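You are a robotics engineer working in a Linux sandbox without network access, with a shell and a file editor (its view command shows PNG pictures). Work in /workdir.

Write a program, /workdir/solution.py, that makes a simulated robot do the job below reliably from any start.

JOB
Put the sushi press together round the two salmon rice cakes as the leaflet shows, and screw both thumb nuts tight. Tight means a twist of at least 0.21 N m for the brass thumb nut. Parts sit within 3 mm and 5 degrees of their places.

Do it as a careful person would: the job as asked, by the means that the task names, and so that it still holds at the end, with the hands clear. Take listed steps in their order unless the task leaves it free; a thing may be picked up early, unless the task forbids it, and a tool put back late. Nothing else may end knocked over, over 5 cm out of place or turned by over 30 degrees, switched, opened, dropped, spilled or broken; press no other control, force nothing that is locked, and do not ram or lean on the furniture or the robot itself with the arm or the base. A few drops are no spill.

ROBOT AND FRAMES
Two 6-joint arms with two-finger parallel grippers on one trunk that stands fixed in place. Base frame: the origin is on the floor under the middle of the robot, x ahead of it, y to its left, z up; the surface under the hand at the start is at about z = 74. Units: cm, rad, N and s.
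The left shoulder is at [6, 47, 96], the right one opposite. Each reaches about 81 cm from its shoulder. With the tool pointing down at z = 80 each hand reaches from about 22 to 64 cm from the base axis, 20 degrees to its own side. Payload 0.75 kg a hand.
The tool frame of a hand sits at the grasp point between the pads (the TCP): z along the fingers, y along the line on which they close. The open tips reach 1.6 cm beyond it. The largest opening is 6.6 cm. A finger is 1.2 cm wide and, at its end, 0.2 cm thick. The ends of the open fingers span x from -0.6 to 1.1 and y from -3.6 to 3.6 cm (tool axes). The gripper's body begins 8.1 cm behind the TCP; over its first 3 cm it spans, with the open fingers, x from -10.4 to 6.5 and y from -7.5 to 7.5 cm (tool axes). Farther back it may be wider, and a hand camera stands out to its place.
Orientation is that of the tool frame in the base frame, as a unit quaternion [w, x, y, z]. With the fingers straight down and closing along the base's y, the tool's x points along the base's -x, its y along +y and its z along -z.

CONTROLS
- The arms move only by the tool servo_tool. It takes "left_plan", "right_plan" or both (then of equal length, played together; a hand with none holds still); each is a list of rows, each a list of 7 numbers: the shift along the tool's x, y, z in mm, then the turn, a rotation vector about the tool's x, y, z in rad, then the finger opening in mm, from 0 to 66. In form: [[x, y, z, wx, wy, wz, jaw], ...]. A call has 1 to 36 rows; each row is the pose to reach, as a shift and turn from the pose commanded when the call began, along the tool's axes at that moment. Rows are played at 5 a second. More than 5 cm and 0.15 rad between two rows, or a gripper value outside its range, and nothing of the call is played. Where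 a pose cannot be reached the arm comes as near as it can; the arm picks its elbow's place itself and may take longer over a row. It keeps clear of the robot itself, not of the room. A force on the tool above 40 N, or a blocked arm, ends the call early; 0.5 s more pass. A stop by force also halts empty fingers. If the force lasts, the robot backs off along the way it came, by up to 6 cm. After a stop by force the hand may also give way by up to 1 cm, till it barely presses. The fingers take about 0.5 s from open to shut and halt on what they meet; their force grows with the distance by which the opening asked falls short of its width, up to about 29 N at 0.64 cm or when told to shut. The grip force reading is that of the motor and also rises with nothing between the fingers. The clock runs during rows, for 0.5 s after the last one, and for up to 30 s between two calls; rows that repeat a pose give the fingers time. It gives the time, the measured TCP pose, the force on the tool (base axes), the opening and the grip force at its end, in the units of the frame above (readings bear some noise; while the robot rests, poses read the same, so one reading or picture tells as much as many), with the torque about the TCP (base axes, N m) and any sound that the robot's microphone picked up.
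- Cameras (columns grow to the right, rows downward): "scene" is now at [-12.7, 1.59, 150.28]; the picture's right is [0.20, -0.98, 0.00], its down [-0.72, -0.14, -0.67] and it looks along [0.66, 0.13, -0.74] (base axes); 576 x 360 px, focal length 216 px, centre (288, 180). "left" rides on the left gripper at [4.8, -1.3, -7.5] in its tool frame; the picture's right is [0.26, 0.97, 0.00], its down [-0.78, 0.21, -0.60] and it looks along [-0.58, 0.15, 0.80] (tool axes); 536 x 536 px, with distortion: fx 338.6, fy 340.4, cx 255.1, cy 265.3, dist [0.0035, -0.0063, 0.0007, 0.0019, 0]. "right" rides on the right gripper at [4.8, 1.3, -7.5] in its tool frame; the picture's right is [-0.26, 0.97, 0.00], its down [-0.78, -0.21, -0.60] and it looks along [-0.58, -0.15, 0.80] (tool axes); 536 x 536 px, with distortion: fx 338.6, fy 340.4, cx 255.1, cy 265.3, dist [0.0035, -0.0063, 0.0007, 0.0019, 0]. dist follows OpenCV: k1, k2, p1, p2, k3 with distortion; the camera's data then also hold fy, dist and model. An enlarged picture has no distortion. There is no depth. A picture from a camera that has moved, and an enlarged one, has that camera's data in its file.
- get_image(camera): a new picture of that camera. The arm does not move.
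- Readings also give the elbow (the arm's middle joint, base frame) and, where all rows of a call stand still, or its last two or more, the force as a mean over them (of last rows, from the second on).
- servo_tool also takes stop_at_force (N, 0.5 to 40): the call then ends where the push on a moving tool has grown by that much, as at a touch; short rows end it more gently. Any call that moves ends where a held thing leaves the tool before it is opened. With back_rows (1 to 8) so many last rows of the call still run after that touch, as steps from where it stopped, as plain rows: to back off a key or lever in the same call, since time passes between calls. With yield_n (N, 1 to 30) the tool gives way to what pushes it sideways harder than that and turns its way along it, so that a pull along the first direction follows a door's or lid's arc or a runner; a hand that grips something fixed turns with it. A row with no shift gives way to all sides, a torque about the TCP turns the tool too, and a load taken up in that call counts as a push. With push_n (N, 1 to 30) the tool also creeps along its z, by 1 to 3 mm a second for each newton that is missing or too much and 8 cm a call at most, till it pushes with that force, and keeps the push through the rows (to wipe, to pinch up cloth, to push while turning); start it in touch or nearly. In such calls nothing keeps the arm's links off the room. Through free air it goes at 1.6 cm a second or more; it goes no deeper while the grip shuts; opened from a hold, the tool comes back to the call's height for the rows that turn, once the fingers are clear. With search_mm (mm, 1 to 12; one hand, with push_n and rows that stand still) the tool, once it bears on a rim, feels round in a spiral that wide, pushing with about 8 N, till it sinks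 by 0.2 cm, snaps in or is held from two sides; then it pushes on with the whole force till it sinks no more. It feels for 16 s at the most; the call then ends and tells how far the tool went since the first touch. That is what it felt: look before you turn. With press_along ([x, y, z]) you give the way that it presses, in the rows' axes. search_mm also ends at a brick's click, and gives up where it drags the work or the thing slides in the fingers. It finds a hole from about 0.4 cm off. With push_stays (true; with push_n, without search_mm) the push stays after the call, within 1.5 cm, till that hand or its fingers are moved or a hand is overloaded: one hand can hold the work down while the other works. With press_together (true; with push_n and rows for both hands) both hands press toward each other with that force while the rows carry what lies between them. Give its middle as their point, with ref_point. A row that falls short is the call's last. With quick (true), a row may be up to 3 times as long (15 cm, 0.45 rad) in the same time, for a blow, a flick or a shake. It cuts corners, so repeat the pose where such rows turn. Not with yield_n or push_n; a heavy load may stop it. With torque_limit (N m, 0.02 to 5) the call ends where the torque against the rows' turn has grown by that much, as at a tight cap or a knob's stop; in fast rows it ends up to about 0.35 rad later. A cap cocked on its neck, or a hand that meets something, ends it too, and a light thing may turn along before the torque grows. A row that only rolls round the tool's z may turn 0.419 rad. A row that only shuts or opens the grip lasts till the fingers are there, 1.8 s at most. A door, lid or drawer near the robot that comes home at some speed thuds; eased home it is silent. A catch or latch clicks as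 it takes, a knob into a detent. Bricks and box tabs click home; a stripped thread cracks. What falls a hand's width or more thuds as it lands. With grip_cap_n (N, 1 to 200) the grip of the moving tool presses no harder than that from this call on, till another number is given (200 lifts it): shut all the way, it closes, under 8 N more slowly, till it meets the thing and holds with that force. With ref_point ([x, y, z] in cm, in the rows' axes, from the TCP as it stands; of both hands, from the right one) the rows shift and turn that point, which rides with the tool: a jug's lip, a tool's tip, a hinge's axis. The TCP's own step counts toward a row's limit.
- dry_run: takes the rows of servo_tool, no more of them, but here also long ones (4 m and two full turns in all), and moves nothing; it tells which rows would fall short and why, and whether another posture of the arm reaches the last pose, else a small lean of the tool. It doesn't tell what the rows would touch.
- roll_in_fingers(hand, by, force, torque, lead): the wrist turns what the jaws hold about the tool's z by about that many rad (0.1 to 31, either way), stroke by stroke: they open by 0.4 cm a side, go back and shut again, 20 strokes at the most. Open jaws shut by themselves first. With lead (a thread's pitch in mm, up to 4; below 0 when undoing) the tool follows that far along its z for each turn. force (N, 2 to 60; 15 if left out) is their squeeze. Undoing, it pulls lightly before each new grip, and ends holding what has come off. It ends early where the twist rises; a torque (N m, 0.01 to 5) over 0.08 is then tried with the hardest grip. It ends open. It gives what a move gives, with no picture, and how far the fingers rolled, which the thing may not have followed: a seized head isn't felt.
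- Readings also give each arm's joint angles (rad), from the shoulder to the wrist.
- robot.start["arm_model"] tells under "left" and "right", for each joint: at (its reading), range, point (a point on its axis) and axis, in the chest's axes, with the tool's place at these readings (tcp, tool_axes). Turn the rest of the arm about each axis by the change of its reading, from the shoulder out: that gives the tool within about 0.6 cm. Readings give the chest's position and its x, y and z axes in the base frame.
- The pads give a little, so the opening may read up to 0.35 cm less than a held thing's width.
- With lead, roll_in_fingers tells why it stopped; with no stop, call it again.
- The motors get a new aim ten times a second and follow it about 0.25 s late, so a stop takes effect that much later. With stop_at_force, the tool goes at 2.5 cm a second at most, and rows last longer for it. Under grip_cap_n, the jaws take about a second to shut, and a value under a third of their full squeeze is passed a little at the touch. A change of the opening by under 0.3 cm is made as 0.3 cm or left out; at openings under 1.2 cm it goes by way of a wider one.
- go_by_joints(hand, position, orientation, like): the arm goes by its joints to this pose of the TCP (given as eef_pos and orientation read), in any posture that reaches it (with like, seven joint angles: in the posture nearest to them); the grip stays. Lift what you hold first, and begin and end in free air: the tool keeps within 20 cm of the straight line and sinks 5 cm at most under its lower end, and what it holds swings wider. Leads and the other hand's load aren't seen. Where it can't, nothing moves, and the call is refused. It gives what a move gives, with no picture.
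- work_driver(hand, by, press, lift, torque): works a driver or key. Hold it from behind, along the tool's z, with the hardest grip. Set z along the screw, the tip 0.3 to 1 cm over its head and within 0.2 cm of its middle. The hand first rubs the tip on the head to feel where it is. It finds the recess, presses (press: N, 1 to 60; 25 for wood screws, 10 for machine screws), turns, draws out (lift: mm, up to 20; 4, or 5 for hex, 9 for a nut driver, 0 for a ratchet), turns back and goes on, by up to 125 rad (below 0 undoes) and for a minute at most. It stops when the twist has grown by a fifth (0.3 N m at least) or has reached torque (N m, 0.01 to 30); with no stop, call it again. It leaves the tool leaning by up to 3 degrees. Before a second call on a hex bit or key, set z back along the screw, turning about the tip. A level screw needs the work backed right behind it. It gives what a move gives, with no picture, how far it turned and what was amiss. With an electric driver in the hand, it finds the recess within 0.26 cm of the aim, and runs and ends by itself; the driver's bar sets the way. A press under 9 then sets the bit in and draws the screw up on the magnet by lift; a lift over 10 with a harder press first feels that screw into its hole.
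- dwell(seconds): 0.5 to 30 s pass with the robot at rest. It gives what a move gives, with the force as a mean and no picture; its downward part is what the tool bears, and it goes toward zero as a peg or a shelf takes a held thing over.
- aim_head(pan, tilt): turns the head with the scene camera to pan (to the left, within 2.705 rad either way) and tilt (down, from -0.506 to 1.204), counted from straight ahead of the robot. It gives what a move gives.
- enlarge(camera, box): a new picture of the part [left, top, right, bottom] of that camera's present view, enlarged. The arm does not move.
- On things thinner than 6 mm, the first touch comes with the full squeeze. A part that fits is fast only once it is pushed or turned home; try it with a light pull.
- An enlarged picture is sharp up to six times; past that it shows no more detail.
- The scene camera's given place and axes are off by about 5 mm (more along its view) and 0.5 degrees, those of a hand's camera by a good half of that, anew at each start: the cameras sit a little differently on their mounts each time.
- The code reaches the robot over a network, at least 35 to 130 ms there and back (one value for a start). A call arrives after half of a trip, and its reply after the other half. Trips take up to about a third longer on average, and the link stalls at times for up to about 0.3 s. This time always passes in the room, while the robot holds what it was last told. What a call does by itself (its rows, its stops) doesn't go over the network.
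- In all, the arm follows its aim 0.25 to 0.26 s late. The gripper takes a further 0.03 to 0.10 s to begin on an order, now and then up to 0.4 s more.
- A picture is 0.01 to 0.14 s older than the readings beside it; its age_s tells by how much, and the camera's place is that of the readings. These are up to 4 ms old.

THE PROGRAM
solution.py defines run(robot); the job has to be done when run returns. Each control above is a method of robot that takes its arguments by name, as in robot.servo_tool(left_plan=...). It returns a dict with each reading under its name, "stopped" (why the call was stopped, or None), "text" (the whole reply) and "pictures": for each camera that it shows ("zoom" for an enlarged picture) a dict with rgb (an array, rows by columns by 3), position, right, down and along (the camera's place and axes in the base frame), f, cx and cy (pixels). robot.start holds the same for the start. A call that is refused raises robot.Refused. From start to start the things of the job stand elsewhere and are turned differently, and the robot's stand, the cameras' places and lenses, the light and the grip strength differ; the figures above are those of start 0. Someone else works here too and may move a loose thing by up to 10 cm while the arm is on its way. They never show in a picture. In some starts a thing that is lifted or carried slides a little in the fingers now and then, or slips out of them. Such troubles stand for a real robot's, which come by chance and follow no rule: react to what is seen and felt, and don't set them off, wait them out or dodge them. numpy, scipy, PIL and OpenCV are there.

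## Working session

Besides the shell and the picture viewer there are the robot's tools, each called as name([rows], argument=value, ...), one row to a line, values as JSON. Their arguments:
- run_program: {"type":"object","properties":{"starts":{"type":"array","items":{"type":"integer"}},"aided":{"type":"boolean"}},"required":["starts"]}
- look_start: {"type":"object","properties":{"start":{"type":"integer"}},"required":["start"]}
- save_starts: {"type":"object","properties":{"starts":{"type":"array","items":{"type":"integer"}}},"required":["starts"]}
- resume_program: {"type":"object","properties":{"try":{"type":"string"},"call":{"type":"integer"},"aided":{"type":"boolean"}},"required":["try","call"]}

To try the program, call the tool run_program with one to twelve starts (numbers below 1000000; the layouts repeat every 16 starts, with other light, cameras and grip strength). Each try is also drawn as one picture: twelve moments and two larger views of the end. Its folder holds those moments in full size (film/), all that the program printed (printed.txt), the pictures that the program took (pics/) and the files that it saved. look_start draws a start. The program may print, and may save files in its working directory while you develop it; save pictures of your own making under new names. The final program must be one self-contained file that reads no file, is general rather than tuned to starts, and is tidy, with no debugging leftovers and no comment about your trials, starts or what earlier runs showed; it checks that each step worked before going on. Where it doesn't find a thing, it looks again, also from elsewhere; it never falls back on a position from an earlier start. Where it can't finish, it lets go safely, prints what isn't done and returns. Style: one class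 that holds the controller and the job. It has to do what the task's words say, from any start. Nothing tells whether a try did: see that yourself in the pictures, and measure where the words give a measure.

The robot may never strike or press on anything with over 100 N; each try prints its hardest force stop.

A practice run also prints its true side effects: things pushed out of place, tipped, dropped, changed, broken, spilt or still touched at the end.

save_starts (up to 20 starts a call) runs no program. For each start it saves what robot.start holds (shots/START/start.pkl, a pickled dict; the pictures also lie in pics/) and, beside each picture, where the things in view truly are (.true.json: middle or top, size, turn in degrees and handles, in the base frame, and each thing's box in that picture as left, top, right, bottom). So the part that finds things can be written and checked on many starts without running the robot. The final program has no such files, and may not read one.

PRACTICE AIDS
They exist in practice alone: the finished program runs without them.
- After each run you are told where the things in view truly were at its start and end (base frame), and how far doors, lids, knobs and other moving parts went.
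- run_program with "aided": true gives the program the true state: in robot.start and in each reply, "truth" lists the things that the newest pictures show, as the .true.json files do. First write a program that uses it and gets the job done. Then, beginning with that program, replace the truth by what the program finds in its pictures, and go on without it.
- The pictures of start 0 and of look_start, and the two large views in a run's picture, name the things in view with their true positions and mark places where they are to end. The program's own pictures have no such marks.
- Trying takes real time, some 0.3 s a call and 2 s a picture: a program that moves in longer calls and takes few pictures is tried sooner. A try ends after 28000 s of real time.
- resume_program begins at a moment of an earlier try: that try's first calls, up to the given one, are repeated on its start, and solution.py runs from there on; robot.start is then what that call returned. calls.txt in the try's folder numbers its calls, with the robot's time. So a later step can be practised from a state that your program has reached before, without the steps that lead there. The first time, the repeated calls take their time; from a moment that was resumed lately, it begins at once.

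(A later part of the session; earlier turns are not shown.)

```bash
cd /workdir; cat dev/p6_job.py
```

```text
from p5_plan import *  # DEV
# ---------------------------------------------------------------- the job

SURVEY_AREAS = [(22, 84, -50, 64), (22, 80, 8, 60), (24, 72, -18, 28), (22, 80, -44, -2)]
CAKE_GRIP, SPINNING_GRIP, FULL_GRIP = 2.5, 8, 200
STROKE, NUT_TORQUE = 1.5 * np.pi, 0.31
DRAG_PRESS = 0.7
LOOKOUTS = [(36, 3), (56, 3), (36, 32), (56, 32), (36, -26), (56, -26)]
MOST_STEPS, MOST_TROUBLES = 80, 16
# How far a held part may have shifted along and turned about the tool's axes since it was last seen.
STEADY, SHAKEN = (0.08, 0.04, 0.08, 0.01, 0.02, 0.01), (0.12, 0.05, 0.15, 0.015, 0.04, 0.015)
CARRIED, SLID = (0.3, 0.1, 0.3, 0.04, 0.1, 0.05), (0.4, 0.05, 0.4, 0.02, 0.15, 0.02)
# The same for a thing that is not held, in the room's axes.
MOVED, JOLTED = (0.6, 0.6, 0, 0, 0, 0.08), (0.2, 0.2, 0.08, 0.015, 0.015, 0.03)
DROPPED_IN, ON_STUD = (0.15, 0.15, 0.25, 0.03, 0.03, 0.03), (0.06, 0.06, 0.15, 0.005, 0.005, 0.001)


class SushiPressJob:
    def __init__(self, robot):
        self.robot = robot
        self.arms = [new_arm(robot.start, hand) for hand in HANDS]
        self.head = Record(T=None, white=None)
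        self.things, self.overview = [], []
        self.troubles, self.finished = 0, False
        self.take_readings(robot.start)

    # ------------------------------------------------------------ moving

    def call(self, control, **arguments):
        reply = getattr(self.robot, control)(**arguments)
        if "left_eef_pos" in reply:
            self.take_readings(reply)
        return reply

    def take_readings(self, reply):
        for arm in self.arms:
            before = forward(arm, arm.q)[0]
            T = pose_in(reply, arm.name)
            arm.q = joints_for(arm, T, np.array(reply[arm.name + "_joint angles"])[JOINTS])[0]
            arm.width = reply[arm.name + "_width"]
            arm.wrench = np.r_[reply[arm.name + "_ft_force"], reply[arm.name + "_ft_torque"]]
            step = difference(T, before)
            travel = np.sqrt(length(step[:3]) + 15 * length(step[3:]))
            add_doubt(arm, 0.03 * travel, 0.001 * travel)
            if arm.load is not None:
                arm.load.T = tool_of(arm) @ arm.hold

    @staticmethod
    def commands_for(arm, path, wound):
        """Poses to command so that the tool, which trails by its joints' friction, follows the path."""
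        q = arm.q
        lag = q - joints_for(arm, arm.command, q)[0]
        commands = []
        for T in path:
            middle, half = friction_band(arm, q)
            if not wound:
                lag = np.clip(lag, middle - half - 0.002, middle + half + 0.002)
            aim, miss = readings_for(arm, T, q)
            if miss > 1.5:
                raise RuntimeError(f"the {arm.name} hand cannot reach")
            edge = middle - np.sign(aim - q) * half
            wanted = np.where(aim > q, np.minimum(lag, edge), np.maximum(lag, edge))
            lag, q = lag + np.clip(np.abs(aim - q) / 0.002, 0, 1) * (wanted - lag), aim
            commands.append(forward(arm, q - lag)[0])
        return commands

    def send(self, arms, commands, **options):
        """Plays lists of commanded poses, one list an arm and all of one length."""
        rows, previous = [], [arm.command for arm in arms]
        for poses in zip(*commands):
            steps = [difference(T, before) for T, before in zip(poses, previous)]
            count = 1 + int(max(max(length(step[:3]) / 4.5, length(step[3:]) / 0.14) for step in steps))
            rows += [[nudged(T, step * (i + 1) / count) for T, step in zip(previous, steps)] for i in range(count)]
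            previous = poses
        for first in range(0, len(rows), 36):
            plans = {}
            for i, arm in enumerate(arms):
                relative = [inverse(arm.command) @ row[i] for row in rows[first:first + 36]]
                plans[arm.name + "_plan"] = [[*map(float, 10 * T[:3, 3]), *map(float, rotvec_of(T)), 10.0 * arm.jaw]
                                             for T in relative]
            reply = self.call("servo_tool", **plans, **options)
            for arm, T in zip(arms, rows[first:first + 36][-1]):
                arm.command = T
                if reply["stopped"] or f"{arm.name} hand out of reach" in reply["text"]:
                    arm.command = forward(arm, arm.q - friction_band(arm, arm.q)[0] * (not reply["stopped"]))[0]
            if reply["stopped"]:
                raise RuntimeError(reply["stopped"])

    def follow(self, arms, paths, wound=False):
        count = max(map(len, paths))
        self.send(arms, [self.commands_for(arm, path + path[-1:] * (count - len(path)), wound) for arm, path in zip(arms, paths)])
        for arm in arms:
            if arm.load is not None and arm.width < 0.5:
                raise RuntimeError(f"the {arm.load.name} has slipped out")

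    def move(self, arm, *waypoints, step=2.0):
        self.follow([arm], [line_of_poses([tool_of(arm), *waypoints], step) + [waypoints[-1]]])

    def settle(self, arm, T, tolerance=0.06, slack=0.0):
        """Corrects the tool until it reads within tolerance of T. Its height may be off by slack more."""
        for _ in range(7):
            now = tool_of(arm)
            aim = shifted(T, Z * np.clip(now[2, 3] - T[2, 3], -slack, slack))
            off = difference(aim, now)
            if max(length(off[:3]), 8 * length(off[3:])) < tolerance:
                return True
            self.follow([arm], [line_of_poses([now, aim], 1.0)], wound=True)
        return False

    def set_jaw(self, arm, opening, **options):
        arm.jaw = min(opening, FULL_OPENING)
        self.send([arm], [[arm.command] * 4], **options)

    def other(self, arm):
        return without(self.arms, arm)[0]

    def outermost_first(self):
        """The arms in the order in which they can leave: an empty hand before a full one, a high one before a low one."""
        return sorted(self.arms, key=lambda arm: (arm.load is not None, -tool_of(arm)[2, 3]))

    def moving_bulk(self, arm):
        load = [] if arm.load is None else [new_thing(arm.load.name, arm.hold)]
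        return bulk(gripper_things(np.eye(4), arm.width if load else max(arm.width, arm.jaw)) + load)

    def travel(self, arm, T, margin=2.2):
        fixed = bulk(without(self.things, arm.load) + arm_things(self.other(arm)))
        waypoints = route(arm, T, self.moving_bulk(arm), fixed, margin)
        if not waypoints:
            raise RuntimeError(f"the {arm.name} hand has no clear way")
        self.move(arm, *waypoints, step=3.0 if arm.load is None else 2.0)

    def park(self, arm):
        if not is_parked(arm):
            self.travel(arm, parked(arm))
            self.go_to_park(arm)

    def go_to_park(self, arm):
        """Goes by the joints, through free air only. After that the commanded pose is known exactly."""
        T = parked(arm)
        self.call("go_by_joints", hand=arm.name, position=T[:3, 3].tolist(), like=np.insert(posture_for(arm, T), 2, 0).tolist(),
                  orientation=np.roll(Rotation.from_matrix(T[:3, :3]).as_quat(), 1).tolist())
        arm.command = T

    def lower(self, arm, T, firmness=0.55, step=0.3):
        """Goes down to T in small corrected steps, and gives the height that is left where something stops it.

        The arm is a spring: it gives up, and stops pressing, when its command has run ahead by firmness (cm).
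        """
        pressed = 0.0
        while (left := tool_of(arm)[2, 3] - T[2, 3]) > 0.06:
            if pressed >= firmness:
                self.follow([arm], [[tool_of(arm)]])
                break
            self.follow([arm], [[shifted(T, Z * max(0, left - step))]], wound=True)
            progress = left - tool_of(arm)[2, 3] + T[2, 3]
            pressed = max(0.0, pressed + np.clip(left, 0.2, step) - progress)
        return left

    # ------------------------------------------------------------ looking

    def lens(self, name, camera):
        """A view that only serves to tell where things would show."""
        return new_view(self.robot.start["pictures"][name], camera)

    def picture(self, owner, camera, things, target=None):
        """A view from the head or an arm; with target points, enlarged round them."""
        name = getattr(owner, "name", "scene")
        if target is None:
            picture = self.call("get_image", camera=name)["pictures"][name]
        else:
            lens = self.lens(name, camera)
            pixels = project(lens, target)[0]
            half = np.maximum(np.ptp(pixels, axis=0) / 2, lens.size / 12)
            middle = np.clip((pixels.min(axis=0) + pixels.max(axis=0)) / 2, lens.size / 12, lens.size * 11 / 12)
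            box = np.r_[np.maximum(middle - half, 0), np.minimum(middle + half, lens.size)]
            picture = self.call("enlarge", camera=name, box=[int(value) for value in box])["pictures"]["zoom"]
        view = new_view(picture, camera)
        owner.white = table_white(view, things, owner.white)
        view.odds = colour_odds(view.rgb, owner.white)
        return view

    def calibrate_mount(self, arm):
        """Finds where the hand's camera truly sits, from the fingertips in its picture."""
        arm.white = None
        T = tool_of(arm)
        camera, fingers = Record(T=T @ arm.mount), arm_things(arm)[:2]
        view = self.picture(arm, camera, fingers)
        free = freedom([camera], camera.T[:3, 3], covariance_of([0.2, 0.2, 0.45, 0.005, 0.005, 0.005], camera.T[:3, :3]))
        align_coarsely([view], fingers, fingers, free)
        fit([view], fingers, fingers, [free], (12, 8, 5, 4))
        if min(finger.support for finger in fingers) > 0.6:
            arm.mount = inverse(T) @ camera.T

    @property
    def base(self):
        return next(thing for thing in self.things if thing.name == "base")

    def riders(self):
        return [thing for thing in self.things if thing.seat is not None]

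    def loose(self):
        return [thing for thing in self.things if thing.seat is None and thing.name != "base"]

    def group_of(self, thing):
        return [thing] + (self.riders() if thing.name == "base" else [])

    def put_base_at(self, T):
        group = self.group_of(self.base)
        place(group, [T @ inverse(self.base.T) @ thing.T for thing in group])

    def table_freedoms(self, subjects, shift, swing):
        return [freedom(self.group_of(thing), middle_of(thing), on_table(shift, swing)) for thing in subjects if thing.seat is None]

    def rider_freedoms(self, subjects):
        """Lets each seated part use the play that it has in its seat."""
        freedoms = []
        for thing in subjects:
            if thing.seat is not None:
                home = self.home_of(thing, thing.seat)
                freedoms.append(freedom([thing], home[:3, 3], covariance_of(PLAY[thing.name], home[:3, :3])))
                freedoms[-1].total = difference(thing.T, home)
        return freedoms

    def open_seats(self):
        return without(SEATS, *(thing.seat for thing in self.riders()))

    def is_missing(self, name):
        return sum(thing.name == name for thing in self.things) < WANTED[name]

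    def is_on_base(self, thing):
        return plate_gaps(self.base.T[None], thing)[0] < 0

    def home_of(self, thing, seat):
        """The pose at which a part is home. For a nut that is anywhere along the thread."""
        home = self.base.T @ seat.local
        sunk = np.clip(home[2, 3] - thing.T[2, 3], 0, THREAD_LENGTH) * (seat.name == "nut")
        return nearest_like(thing.model, shifted(home, -Z * sunk), thing.T)

    def is_home(self, thing, seat, tolerance):
        """A nut is judged more leniently, since it cannot be near its home without being on the stud."""
        return mismatch(thing.model, thing.T, self.home_of(thing, seat)) < tolerance + 0.25 * (seat.name == "nut")

    def forget(self, thing):
        self.things = without(self.things, thing)

    def take_overview(self):
        self.overview = [self.picture(self.head, self.head, self.things, np.array(list(product(area[:2], area[2:], (TABLE_Z, 82)))))
                         for area in SURVEY_AREAS]

    def find_standing(self, names):
        for name in names:
            while self.is_missing(name):
                thing = find(name, [resting_pose(name, 0, PLATTER_TOP * (name == "cake"))], self.overview, self.things)
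                if thing.merit < (0.4 if name in BYSTANDERS else 0.5):
                    break
                self.things.append(thing)

    def first_scan(self):
        """Finds the things as they stand at the start, and with them where the head camera truly is."""
        self.take_overview()
        self.find_standing(WANTED)
        if self.things:
            head = freedom([self.head], self.head.T[:3, 3], covariance_of([0.6] * 3 + [0.009] * 3))
            fit(self.overview, self.things, self.things, [head] + self.table_freedoms(self.things, 1.0, 0.1), (5, 3, 3))

    def find_base_again(self):
        """Tries the base, with what rides on it, where it was and wherever else its colours show."""
        base, views, tried = self.base, self.overview, []
        places = likely_places(views[0], "base", [resting_pose("base")], without(self.things, *self.group_of(base)), 3)
        for T in [base.T] + [nearest_like(base.model, T, base.T) for T in places]:
            self.put_base_at(T)
            fit(views, [base], self.things, self.table_freedoms([base], 1.0, 0.2), (11, 8, 5, 3))
            tried.append((base.support, base.T))
        support, T = max(tried, key=lambda entry: entry[0])
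        self.put_base_at(T)
        if support < 0.4:
            self.things = self.loose()
            raise RuntimeError("the base is not to be seen")

    def safe_riders(self):
        """The seated parts that cannot have gone: later parts box them in, or a lost part may merely be hiding them."""
        steps = list(RESTS)
        latest = max((steps.index(thing.name) for thing in self.riders()), default=0)
        return [thing for thing in self.riders() if thing.tight or latest > max(steps.index(thing.name), steps.index("cake"))
                or (thing.name != "long board" and any(map(self.is_missing, steps)))]

    def scan(self):
        """Follows the things with the head camera, and forgets the parts that are no longer where they were."""
        self.take_overview()
        views = self.overview
        fit(views, self.things, self.things, self.table_freedoms(self.things, 0.5, 0.05))
        if self.base.support < 0.7:
            self.find_base_again()
            fit(views, self.things, self.things, self.table_freedoms(self.things, 0.5, 0.05))
        doubtful = [thing for thing in without(self.things, self.base, *self.safe_riders()) if thing.seen > 20 and thing.support < 0.8]
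        for thing in doubtful:
            if thing.seat is not None:
                track(views, [thing], self.things, middle_of(thing), covariance_of(JOLTED))
            if thing.support < 0.65 or (thing.seat is not None and not self.is_home(thing, thing.seat, 0.45)):
< truncated lines 300-484 >
..."""
        shift = swing = 0.0
        if seat.name in ("short board", "block"):
            places = [carry(inverse(self.base.T), thing.T[:3, 3]) for thing in self.riders() if thing.name == "long board"]
            shift = np.mean([x for x, _, _ in places])
            swing = np.mean([-(x - shift) / y for x, y, _ in places]) * (1.0 if seat.name == "short board" else 0.5)
        return self.base.T @ shifted(seat.local @ flat_pose(0, 0, swing, 0), X * shift)

    def watch_load(self, arm, spread=STEADY):
        """Measures how the held part sits in the fingers, searching farther where it seems to have slid."""
        self.look(arm, arm.load, spread, helpers=True)
        if arm.load.support < 0.65:
            self.look(arm, arm.load, SLID, helpers=True)

    def line_up(self, arm, seat, height):
        """Brings the held part over its seat by what the cameras see."""
        for _ in range(4):
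            self.settle(arm, self.aim_for(arm, self.goal_of(seat), height), 0.08, 0.25)
            self.watch_load(arm)
            if arm.load.support < 0.5:
                raise RuntimeError(f"the {seat.name} is not in the fingers as it was")
            off = difference(self.aim_for(arm, self.goal_of(seat), height), tool_of(arm))
            if length(off[:2]) < 0.15 and abs(off[2]) < 0.4 and length(off[3:]) < 0.015:
                return

    def sinks_to(self, arm, seat, height, dither):
        """Lowers the held part, and tells whether it got there without catching or pushing a board aside."""
        left = self.lower(arm, shifted(self.aim_for(arm, self.goal_of(seat), height), dither))
        self.watch_load(arm, SHAKEN)
        off = mismatch(arm.load.model, arm.load.T, shifted(self.goal_of(seat), Z * height))
        leaning = [max(np.hypot(*thing.T[:2, 2]), 0.55 - thing.support) for thing in self.riders()
                   if thing.name == "long board" and thing.seen > 40]
        self.note("sink", height, "left", left, "off", off, np.array(leaning))  # DEV
        return left < 0.25 and off < 0.4 and max(leaning, default=0) < 0.05

    def insert(self, arm, seat):
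        """Lowers the held part into its seat. Where it catches, it is lifted and tried again."""
        stages = [seat.entry - 0.45, seat.drop] if seat.entry > 2 else [seat.drop]
        station = self.base.T
        for attempt in range(7):
            if mismatch(self.base.model, self.base.T, station) > 1.0:
                raise RuntimeError(f"the {seat.name} pushes the base along")
            self.line_up(arm, seat, seat.entry + 0.7)
            dither = turn(Z * 2.4 * attempt) @ X * 0.03 * max(0, attempt - 2)
            if all(self.sinks_to(arm, seat, height, dither) for height in stages):
                return self.line_up(arm, seat, seat.drop) if seat.name == "cake" else None
            self.move(arm, self.aim_for(arm, self.goal_of(seat), seat.entry + 1.0), step=0.7)
        raise RuntimeError(f"the {seat.name} does not go in")

    def fit_part(self, way, seat):
        arm, part = way.arm, way.thing
        self.take(way)
        self.travel(arm, shifted(way.goal @ inverse(arm.hold), Z * (seat.entry + 2.5)))
        self.watch_from_aside(self.other(arm), part)
        self.watch_load(arm, CARRIED)
        self.insert(arm, seat)
        self.let_go(arm, Z)
        self.set_jaw(arm, FULL_OPENING)
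        part.T = self.home_of(part, seat)
        self.look(arm, part, DROPPED_IN, helpers=True)
        self.note("seated", difference(part.T, self.home_of(part, seat)) * [1, 1, 1, 57, 57, 57], part.support)  # DEV
        if part.support < 0.5 or not self.is_home(part, seat, 0.33):
            if part.support < 0.7:
                self.forget(part)
            raise RuntimeError(f"the {seat.name} did not go home")
        part.seat = seat

    def twist(self, arm, nut, angle, pitch=0.0, wound=False):
        """Turns the tool clockwise about the nut's axis, and gives the torque with which it then holds."""
        step = -angle * np.r_[Z * pitch / (2 * np.pi), Z]
        path = [nudged(tool_of(arm), step * share, nut.T[:3, 3]) for share in np.linspace(0, 1, 2 + int(abs(angle) / 0.135))[1:]]
        self.follow([arm], [path + path[-1:] * 3], wound)
        return -arm.wrench[3:] @ forward(arm, arm.q)[0][:3, 2]

    def turn_home(self, arm, nut, friction):
        """One slow stroke. Tells whether the torque rose to that of a tight nut."""
        self.set_jaw(arm, 0, grip_cap_n=FULL_GRIP)
        missing = NUT_TORQUE
        while missing > 0 and roll_of(arm) > -2.7:
            missing = NUT_TORQUE + friction - self.twist(arm, nut, np.clip(missing, 0.04, 0.27), THREAD_PITCH, True)
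            self.note("turn", arm.q[5], arm.width, NUT_TORQUE - missing)  # DEV
        return missing <= 0

    def screw_down(self, nut):
        """Spins the nut down its stud with a light grip, stroke by stroke, and tightens it by the wrist's torque."""
        def grip(height):
            line = nut.T[:3, 3] - arm.shoulder
            return tool_pose(nut.T[:3, 3] + Z * (0.75 + height), np.arctan2(line[1], line[0]) + STROKE / 2, 0, TURNING_PAD)

        arm = min(self.arms, key=lambda arm: holding_costs(arm, TURNING_GRIPS, [nut.T], 4.0).min())
        self.travel(arm, within_reach(arm, grip(4)))
        self.set_jaw(arm, 4.4)
        sweep = [thing for yaw in headings(12) for thing in gripper_things(tool_of(arm) @ flat_pose(0, 0, yaw, 2), arm.width)]
        self.watch_from_aside(self.other(arm), nut, sweep)
        self.look(arm, nut, ON_STUD, helpers=True)
        self.move(arm, grip(1.5), grip(0.2), step=0.7)
        frictions = []
        for _ in range(16):
            self.look(arm, nut, ON_STUD, helpers=True)
            sunk = (self.base.T @ nut.seat.local)[2, 3] - nut.T[2, 3]
            self.note("nut", sunk, nut.support, np.array(frictions))  # DEV
            if nut.support < 0.4:
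                raise RuntimeError("the nut is not on its stud")
            self.settle(arm, grip(0), 0.08, 0.05)
            self.set_jaw(arm, 0, grip_cap_n=SPINNING_GRIP)
            self.set_jaw(arm, 0)
            if abs(arm.width - 2 * NUT_RADIUS) > 0.4:
                raise RuntimeError("the grip on the nut failed")
            if sunk < THREAD_LENGTH - 0.16:
                frictions.append(self.twist(arm, nut, STROKE, THREAD_PITCH))
            else:
                nut.tight = self.turn_home(arm, nut, np.clip(np.median(frictions or 0.05), 0.02, 0.12))
            self.set_jaw(arm, 4.4)
            if nut.tight:
                return self.move(arm, within_reach(arm, shifted(tool_of(arm), Z * 4)), step=1.0)
            if sunk > THREAD_LENGTH + NUT_BOSS * 0.75:
                nut.seat, nut.T = None, nut.T @ pose(Z * (NUT_HEIGHT + NUT_BOSS), turn(X * np.pi))
                raise RuntimeError("the nut is upside down, and spins freely")
            self.twist(arm, nut, roll_of(arm) - STROKE / 2)
        raise RuntimeError("the nut does not get tight")

    # ------------------------------------------------------------ steps

    def way_to_table(self, part, station, keep_clear=()):
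        seat = part.seat or next(seat for seat in self.open_seats() if seat.name == part.name)
        others = without(self.things, part)
        return way_to_table(self.arms, part, seat, station, others, keep_clear) or way_to_drag(self.arms, part, others)

    def slide_base(self, path):
        """Slides the base along the path, each hand holding one post."""
        base = self.base
        holds = []
        for arm in self.arms:
            post = max((pose(X * x) for x in (POST_X, -POST_X)), key=lambda T: arm.side * (base.T @ T)[1, 3])
            costs = holding_costs(arm, POST_GRIPS, [T @ post for T in path], 1.0).max(axis=0) + grip_costs(POST_GRIPS)
            fixed, opened = bulk(self.things), gripper_bulk(4.0)
            for k in np.argsort(costs)[:30]:
                costs[k] += tightness(gap_between(opened, base.T @ post @ POST_GRIPS[k].T, fixed, 1.0), 1.0) - 100
            holds.append(post @ POST_GRIPS[int(np.argmin(costs))].T)
            self.approach(arm, base, holds[-1])
            self.set_jaw(arm, 4.0)
        for arm, hold in zip(self.arms, holds):
            self.move(arm, base.T @ hold, step=1.0)
            self.settle(arm, base.T @ hold, 0.15, 0.3)
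            self.set_jaw(arm, 0, grip_cap_n=FULL_GRIP)
            if abs(arm.width - 2 * POST_RADIUS) > 0.5:
                raise RuntimeError("the grip on a post failed")
        self.follow(self.arms, [[T @ hold for T in path] for hold in holds])
        for _ in range(2):
            self.follow(self.arms, [[path[-1] @ hold] for hold in holds], wound=True)
        self.put_base_at(path[-1])
        for arm in self.arms:
            self.set_jaw(arm, 4.0)
            self.move(arm, tool_of(arm) @ pose(-Z * 7), step=1.5)

    def fill(self, seat):
        goals, grips = like_poses(MODELS[seat.name], self.goal_of(seat)), grips_for(seat)
        parts = [thing for thing in self.loose() if thing.name == seat.name]
        parts = list(filter(self.is_on_base, parts)) or parts
        ways = [best_way(self.arms, part, goals, np.zeros(len(goals)), grips, without(self.things, part), seat.entry + 2.5,
                         seat.drop) for part in parts]
        way = min(filter(None, ways), key=lambda way: way.cost, default=None)
        self.note("way", seat.name, way and (way.arm.name, way.cost, way.grip.cost))  # DEV
        if way is not None and way.cost < 12:
            return self.fit_part(way, seat)
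        relays = [self.way_to_table(part, self.base.T) for part in parts]
        relay = min(filter(None, relays), key=lambda way: way.cost, default=None)
        self.note("relay", relay and (relay.arm.name, relay.cost, relay.goal[:3, 3]))  # DEV
        if way is not None and (relay is None or way.cost < relay.cost + 3):
            return self.fit_part(way, seat)
        self.put_down(relay)

    def prepare(self):
        for arm in self.arms:
            self.go_to_park(arm)
        self.call("aim_head", pan=0.08, tilt=0.86)
        self.head.T = camera_pose(self.call("get_image", camera="scene")["pictures"]["scene"])
        for arm in self.arms:
            self.calibrate_mount(arm)

    def take_stock(self):
        """Looks over the table with the hands out of the way, and seeks whatever is missing."""
        for arm in self.outermost_first():
            self.park(arm)
        if self.is_missing("base"):
            self.first_scan()
        else:
            self.scan()
        for name in ["base", "platter", *RESTS]:
            while self.is_missing(name) and self.search(name, thoroughly=False):
                pass
        for name in ["base"] + [seat.name for seat in self.open_seats()[:1]]:
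            if self.is_missing(name) and not self.search(name, thoroughly=True) and name not in [t.name for t in self.loose()]:
                self.troubles += MOST_TROUBLES // 3
                raise RuntimeError(f"a {name} is not to be found")

    def slack_nuts(self):
        return [thing for thing in self.riders() if thing.name == "nut" and not thing.tight]

    def in_the_way(self, seat):
        """The parts on the base that belong to later steps and keep the seat from being filled, the latest first."""
        later = list(RESTS)[list(RESTS).index(seat.name) + 1:]
        cakes = [thing for thing in self.riders() if thing.name == "cake"]
        parts = without(self.things, *cakes) if len(cakes) < WANTED["cake"] else self.things
        return [thing for name in reversed(later) for thing in parts if thing.name == name and self.is_on_base(thing)]

    def next_step(self):
        self.take_stock()
        seats = self.open_seats()
        if self.slack_nuts():
            return self.screw_down(self.slack_nuts()[0])
        if not seats:
            self.finished = True
            return
        for part in self.in_the_way(seats[0])[:1]:
            if part.tight:
                raise RuntimeError(f"a {seats[0].name} is out of place under the nuts")
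            return self.put_down(self.way_to_table(part, self.base.T))
        slide = best_slide(self.arms, self.base, seats, self.loose())
        if slide is None:
            self.fill(seats[0])
        elif slide.blockers:
            swept = [new_thing("base", T) for T in slide.path[::3] + slide.path[-1:]]
            self.put_down(self.way_to_table(slide.blockers[0], slide.path[-1], swept))
        else:
            self.slide_base(slide.path)

    # ------------------------------------------------------------ troubles

    def attempt(self, action, *arguments):
        """Does an action, and tells whether it went through."""
        try:
            action(*arguments)
            return True
        except (RuntimeError, ValueError, self.robot.Refused) as trouble:
            print(f"Trouble: {trouble}.")
            self.trouble(trouble)  # DEV
            return False

    def free_hand(self, arm):
        """Sets down what the hand still holds, and takes the hand up and away."""
        self.set_jaw(arm, arm.jaw)
        if arm.load is not None and arm.width < 0.5:
            self.forget(arm.load)
            arm.load = None
        if arm.load is not None:
            self.move(arm, within_reach(arm, shifted(tool_of(arm), Z * 5)), step=1.0)
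            self.set_down(arm, self.spot_for(arm))
        elif not is_parked(arm):
            self.set_jaw(arm, max(arm.jaw, arm.width + 0.6))
            self.move(arm, within_reach(arm, tool_of(arm) @ pose(-Z * 4)), step=1.0)
        self.park(arm)

    def abandon(self, arm):
        """The last resort: lowers what the hand holds onto whatever is below it, and leaves straight up."""
        if arm.load is not None:
            self.attempt(self.lower, arm, shifted(tool_of(arm), -Z * 25))
            self.forget(arm.load)
            arm.load = None
        self.set_jaw(arm, arm.width + 1.0)
        self.send([arm], [line_of_poses([arm.command, shifted(arm.command, Z * max(0, 98 - arm.command[2, 3]))], 2.0)])
        self.go_to_park(arm)

    def clear_hands(self):
        busy = self.outermost_first()
        for action in (self.free_hand, self.free_hand, self.free_hand, self.abandon):
            busy = [arm for arm in busy if not self.attempt(action, arm)]

    def work(self):
        for _ in range(MOST_STEPS):
            if not self.attempt(self.next_step):
                self.troubles += 1
                self.clear_hands()
            if self.finished:
                return print("The press is together, and both nuts are tight.")
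            if self.troubles >= MOST_TROUBLES:
                break
        self.clear_hands()
        undone = [f"fitting a {seat.name}" for seat in self.open_seats()] + ["tightening a nut"] * len(self.slack_nuts())
        print("Not done:", ", ".join(undone or ["the last check"]))

    def run(self):
        self.prepare()
        self.work()


def run(robot):
    SushiPressJob(robot).run()
```

```bash
cd /workdir; sed -n 296,488p dev/p6_job.py
```

```text
        for thing in doubtful:
            if thing.seat is not None:
                track(views, [thing], self.things, middle_of(thing), covariance_of(JOLTED))
            if thing.support < 0.65 or (thing.seat is not None and not self.is_home(thing, thing.seat, 0.45)):
                self.forget(thing)
        self.find_standing(BYSTANDERS)
        self.things += [thing for thing in doubtful if thing.name in BYSTANDERS and self.is_missing(thing.name)]

    def search(self, name, thoroughly):
        """Seeks a thing with a hand's camera: where the head guesses it to be and, with thoroughly, all over the table."""
        seats = [seat for seat in self.open_seats() if seat.name == name and not self.is_missing("base")]
        homes = [self.base.T @ seat.local for seat in seats]
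        guess = find_anyhow(name, self.overview, self.things, homes)
        guesses = [guess] if guess.merit > 0.3 else []
        for target in guesses + [new_thing(name, flat_pose(x, y, 0)) for x, y in LOOKOUTS] * thoroughly:
            arms = sorted(self.arms, key=lambda arm: -arm.side * target.T[1, 3])
            arm = next((arm for arm in arms if self.watch_from_aside(arm, target)), None)
            if arm is None:
                continue
            self.look(arm)
            view = self.picture(arm, Record(T=tool_of(arm) @ arm.mount), self.things)
            self.park(arm)
            thing = find_anyhow(name, [view] + self.overview, self.things, homes + [guess.T for guess in guesses])
            self.note("search", name, thing.merit, thing.T[:3, 3], np.degrees(tilt_of(thing.T)), DEBUG); DEBUG.clear()  # DEV
            if thing.merit > 0.6:
                thing.seat = next((seat for seat in seats if self.is_home(thing, seat, 0.4)), None)
                self.things.append(thing)
                return True
        return False

    def look(self, arm, part=None, spread=None, helpers=False):
        """Fits the arm's error and the things near to what its camera sees; with helpers, the other cameras too.

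        part may be off by spread: along the tool's axes if it is held, else along the room's.
        """
        if arm.load is not None and arm.load.name == "cake":
            arm.load.model = cake_model(np.where(np.abs(arm.hold[1, :2]) > 0.7, arm.width, CAKE_SIDE))
        arms = [arm, self.other(arm)] if helpers and not is_parked(self.other(arm)) else [arm]
        hands = {a.name: arm_things(a) for a in self.arms}
        everything = self.things + hands["left"] + hands["right"]
        target = None if part is None else middle_of(part) + max(part.model.reach + 3, 6) * np.r_[np.eye(3), -np.eye(3)]
        views, hand_freedoms = [], []
        for a in arms:
            camera = Record(T=tool_of(a) @ a.mount)
            views.append(self.picture(a, camera, everything, None if a is arm else target))
            hand_freedoms.append(hand_freedom(a, [camera] + hands[a.name] + [a.load] * (a.load is not None)))
        subjects = [thing for thing in self.things if length(middle_of(thing) - tool_of(arm)[:3, 3]) < 35 or thing.name == "base"]
        standing = without(subjects, part)
        if not standing:
            return
        for view, free in zip(views, hand_freedoms):
            if np.trace(free.covariance[:3, :3]) > 0.15 ** 2:
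                align_coarsely([view], standing, everything, free)
        if helpers:
            views.append(self.picture(self.head, self.head, everything, target))
        freedoms = hand_freedoms + self.table_freedoms(standing, 0.15, 0.015)
        if part is not None:
            fit(views, standing, everything, freedoms, (9, 5))
            if helpers and self.base.seen > 100 and self.base.support < 0.7:
                track(views, self.group_of(self.base), everything, middle_of(self.base), on_table(0.5, 0.03))
            held = part is arm.load
            freedoms.append(track(views, [part], everything, carry(tool_of(arm), PAD) if held else middle_of(part),
                                  covariance_of(spread, tool_of(arm)[:3, :3] if held else np.eye(3))))
        fit(views, subjects, everything, freedoms + self.rider_freedoms(standing))
        for a, free in zip(arms, hand_freedoms):
            learn_from(a, free)
        if arm.load is not None:
            arm.hold = inverse(tool_of(arm)) @ arm.load.T

    def watch_from_aside(self, arm, part, keep_clear=()):
        """Brings the arm to where its camera sees most of the part. Tells whether there is such a place."""
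        worker, arm.jaw = arm_things(self.other(arm)), FULL_OPENING
        things, mover, places = self.things + worker, gripper_bulk(FULL_OPENING), []
        fixed = bulk(things + list(keep_clear))
        known = information(self.lens("scene", self.head), part, things) + np.diag([10, 10, 10, 200, 200, 200])
        for T in watching_poses(arm, middle_of(part) - Z):
            if gap_between(mover, T, fixed, 4) >= 4 and np.isfinite(strain(arm, T)):
                doubt = np.diag(np.linalg.inv(known + information(self.lens(arm.name, Record(T=T @ arm.mount)), part, things)))
                places.append((np.log(doubt @ np.repeat([1, part.model.reach ** 2 / 4], 3)) + 0.2 * strain(arm, T), T))
        for _, T in sorted(places, key=lambda place: place[0]):
            if route(arm, T, mover, fixed, 3.5):
                self.travel(arm, T, 3.5)
                return True
        return False

    # ------------------------------------------------------------ handling

    def approach(self, arm, thing, grip):
        """Brings the open fingers before the thing, looking at it twice on the way."""
        arm.jaw, start = FULL_OPENING, thing.T
        self.travel(arm, within_reach(arm, thing.T @ grip @ pose((1.5, 0, -LOOK_BACK))))
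        for back in (4.0, None):
            self.look(arm)
            if thing.support < 0.7 and thing.name != "base":
                self.look(arm, thing, MOVED, helpers=True)
            if thing.support < 0.55 or thing.seen < 10 or mismatch(thing.model, thing.T, start) > 1.5:
                if thing.name != "base":
                    self.forget(thing)
                raise RuntimeError(f"the {thing.name} is not where it was")
            if back:
                self.move(arm, thing.T @ grip @ pose(-Z * back))

    def take(self, way):
        arm, thing, grip = way.arm, way.thing, way.grip
        arm.tried.append(thing.T @ grip.T)
        self.approach(arm, thing, grip.T)
        T = thing.T @ grip.T
        self.set_jaw(arm, way.opening)
        if way.opening < grip.width + 1:
            self.move(arm, T @ pose(-Z * 3), step=1.0)
            self.settle(arm, T @ pose(-Z * 3), 0.1, 0.15)
        self.move(arm, T @ pose(-Z * 2), T @ pose(-Z * 0.5), step=1.0)
        self.settle(arm, T @ pose(-Z * 0.5), 0.2, 0.3)
        if self.lower(arm, T) > 0.35:
            raise RuntimeError(f"the fingers met something above the {thing.name}")
        self.settle(arm, T, 0.17, 0.1)
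        hold = inverse(tool_of(arm)) @ thing.T
        hold[1, 3] -= carry(hold, carry(grip.T, PAD))[1]
        self.set_jaw(arm, 0, grip_cap_n=CAKE_GRIP if thing.name == "cake" else FULL_GRIP)
        self.set_jaw(arm, 0)
        if not -0.3 < grip.width - arm.width < (1.1 if thing.name == "cake" else 0.5):
            raise RuntimeError(f"the grip on the {thing.name} failed")
        arm.load, arm.hold, thing.seat, thing.T = thing, hold, None, tool_of(arm) @ hold
        self.look(arm, thing, SHAKEN, helpers=True)
        if thing.seen > 25 and thing.support < 0.5:
            arm.load = None
            self.forget(thing)
            raise RuntimeError(f"the {thing.name} is not in the fingers as planned")
        self.move(arm, shifted(tool_of(arm), Z * 1.5), step=1.0)

    def aim_for(self, arm, goal, height=0.0):
        """The tool's pose that has the held part this high above the goal."""
        return shifted(nearest_like(arm.load.model, goal, arm.load.T) @ inverse(arm.hold), Z * height)

    def let_go(self, arm, way_out):
        """Opens the fingers as far as there is room, and draws them away in corrected steps."""
        part, arm.load, T = arm.load, None, tool_of(arm)
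        part.model = MODELS[part.name]
        self.set_jaw(arm, best_opening(CAKE_SIDE if part.name == "cake" else arm.width + 0.1, T, bulk(self.things), [0])[0])
        for distance in (0.4, 1.0, 2.0, 4.0):
            self.move(arm, within_reach(arm, shifted(T, way_out * distance)), step=1.0)

    def spot_for(self, arm):
        """The nearest free spot on the table where the arm can leave what it holds, upright if possible."""
        part, others, grip = arm.load, without(self.things, arm.load), Record(T=inverse(arm.hold))
        fixed, opened = bulk(others), gripper_bulk(arm.width + 1.0)
        for tilt in sorted(release_tilts(part.name)):
            spots = np.array([T for spot in free_spots(part.name, tilt, others, headings(8))
                              for T in (like_poses(part.model, spot) if tilt else [spot])]).reshape(-1, 4, 4)
            costs = holding_costs(arm, [grip], spots, 3.0)[:, 0] + 0.1 * np.linalg.norm(spots[:, :3, 3] - part.T[:3, 3], axis=1)
            for i in np.argsort(costs)[:40]:
                if np.isfinite(costs[i]) and gap_between(opened, spots[i] @ grip.T, fixed, 1, False) > 0.8:
                    return spots[i]
        raise RuntimeError(f"no room to put the {part.name} down")

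    def set_down(self, arm, spot):
        thing = arm.load
        self.travel(arm, shifted(spot @ inverse(arm.hold), Z * 2.5))
        self.watch_load(arm, CARRIED)
        self.lower(arm, self.aim_for(arm, spot, -0.6))
        self.let_go(arm, -tool_of(arm)[:3, 2])
        spot = nearest_like(thing.model, spot, thing.T)
        thing.T = nudged(spot, difference(thing.T, spot) * [1, 1, 0, 0, 0, 1])

    def drag(self, way):
        """Draws a part that cannot be gripped into the open, with the shut fingertips pressed on top of it."""
        arm, part = way.arm, way.thing
        arm.tried.append(part.T @ way.grip.T)
        shift = way.goal[:3, 3] - part.T[:3, 3]
        self.approach(arm, part, way.grip.T)
        self.set_jaw(arm, 0, grip_cap_n=SPINNING_GRIP)
        self.move(arm, part.T @ way.grip.T, step=1.0)
        self.lower(arm, shifted(part.T @ way.grip.T, -Z * 1.6))
        pressing = shifted(tool_of(arm), -Z * DRAG_PRESS)
        self.move(arm, pressing, shifted(pressing, shift), step=0.5)
        self.move(arm, within_reach(arm, shifted(tool_of(arm), Z * 4)), step=1.0)
        part.T = shifted(part.T, shift)

    def put_down(self, way):
        """Moves a thing to a free spot on the table."""
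        if way is None:
            raise RuntimeError("no way to move a part on")
        if way.grip.width == 0:
            return self.drag(way)
        self.take(way)
        self.set_down(way.arm, way.goal)

    def goal_of(self, seat):
        """Where a part has to go in. That follows the long boards' slots where these guide it."""
        shift = swing = 0.0
        if seat.name in ("short board", "block"):
            places = [carry(inverse(self.base.T), thing.T[:3, 3]) for thing in self.riders() if thing.name == "long board"]
            shift = np.mean([x for x, _, _ in places])
```

```bash
cd /workdir; p(){ sed -n "$(( $2 - 2 )),$(( $2 + 2 ))p" dev/$1; echo ----; }; p p1_geom.py 250; p p3_find.py 54; p p4_arm.py 120; p p5_plan.py 54; p p5_plan.py 90; p p5_plan.py 169; p p5_plan.py 254; cat dev/ed.py; cat dev/build.py
```

```text
                 + prism_edges(ring(0, neck, 20), 0, boss, BRASS, upright=False)[::2]
                 + barrel_edges(0, NUT_RADIUS, boss, NUT_HEIGHT, BRASS) + barrel_edges(0, neck, 0, boss, BRASS)
                 + mark_edges(ring(0, 0.4, 16), NUT_HEIGHT, BRASS, BRASS) + mark_edges(ring(0, 0.4, 16), 0, BRASS, BRASS, -Z), 0.0)


----
    surroundings = np.any(np.abs(ground[..., :2]) > (TABLE_BACK, TABLE_SIDE), axis=-1)
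    covered = np.where(surroundings, PAPER, silhouette(view, known))
    spare = {m: view.odds[m] * (1 - cv2.dilate(np.uint8(np.isin(covered, (m, PAPER))), np.ones((3, 3), np.uint8))) for m in colours}
    seeds = np.argwhere(spare[CHERRY if CHERRY in colours else colours[0]] > 0.6)[:, ::-1]
    inner = {m: np.pad(np.maximum(spare[m], np.float32(0.4) * (covered >= 0)), margin) for m in colours}
----
    hinge = unit(np.cross(forearm, T[..., :3, 2]))
    roll, twist = (np.arccos(np.clip(np.sum(hinge * axis, axis=-1), -1, 1)) for axis in (across, T[..., :3, 1]))
    cost = (np.maximum(stretch - 53, 0) / 3.5) ** 2 + (twist / 1.7) ** 4 + (roll / 1.3) ** 4 + (np.maximum(0.6 - bend, 0) / 0.2) ** 2
    elbow_height = line[..., 2] - ARM_LINK * forearm[..., 2]
    possible = (stretch < FARTHEST) & (np.linalg.norm(line[..., :2], axis=-1) > 17) & (elbow_height > 6.5)
----
GRIPS = {
    "long board": new_grips(BOARD_THICKNESS, [(0, 1.85, 0), (-2.2, 3.1, 0.6), (2.2, 3.1, 0.8)], headings(2), TILTS),
    "short board": new_grips(BOARD_THICKNESS, [(0, 3.2, 0), (-1.4, 3.2, 0.6), (-2.8, 3.2, 2), (-4.8, 3.5, 20)], headings(2), TILTS),
    "cake": new_grips(CAKE_SIDE, [(0, 1.7, 0), (0.5, 1.9, 0.5)], headings(4), TILTS),
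    "block": new_grips(2 * KNOB_RADIUS, [(0, 2.3, 0)], headings(12), TILTS[3:]),
----
    for (width, point, line), side, tilt in product(PINCHES[name], (1, -1), headings(64)):
        across = unit(np.cross(line, X if line[2] else Z))
        T = pose(point, np.c_[across, side * line, np.cross(across, side * line)]) @ tool_pose(np.zeros(3), 0, tilt, PAD + 0.2 * Z)
        if gap_between(gripper_bulk(width + 0.5), T, fixed, 0.3, False) > 0.12:
            grips.append(Record(T=T, width=width, cost=0.5))
----
        grips = grips_for(seat)
        eased = gripper_bulk(grips[0].width + 0.5)
        seat.costs = np.array([[grip.cost + tightness(gap_between(eased, shifted(T @ grip.T, Z * seat.drop), fixed, 0.7, False), 0.7)
                                for grip in grips] for T in like_poses(MODELS[seat.name], seat.local)])
    return seat.costs
----
    whole, slides = difference(station, start), []
    for across, swing in ((0.5, 0.5), (0, 0), (1, 1), (1, 0), (0, 1)):
        path = np.array([start] + line_of_poses([start, nudged(start, whole * [0.5, across, 0, 0, 0, swing]), station], 1.0, 0.05))
        gaps = [plate_gaps(path, thing) for thing in others]
        blockers = [thing for thing, gap in zip(others, gaps) if gap[-1] < 1.8 or gap.min() < min(1.2, gap[0] - 0.3)]
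----
def sub(f,a,b,cnt=1):
    s=open(f).read(); assert a in s,(f,a); open(f,'w').write(s.replace(a,b,cnt))
def between(f,a,b,new):
    s=open(f).read(); i=s.index(a); j=s.index(b,i) if b else len(s); open(f,'w').write(s[:i]+new+s[j:])
"""concatenates p1..p6 into one file, without the DEV lines"""
import glob,re,sys
text=''
for f in sorted(glob.glob('/workdir/dev/p[1-6]_*.py')):
    part=''.join(l for l in open(f) if not l.rstrip().endswith('# DEV')).strip('\n')
    text+=part+'\n\n\n'
text=re.sub(r'\n{4,}','\n\n\n',text).rstrip('\n')+'\n'
open(sys.argv[1] if len(sys.argv)>1 else '/workdir/solution.py','w').write(text)
print(text.count('\n'),'lines')
```

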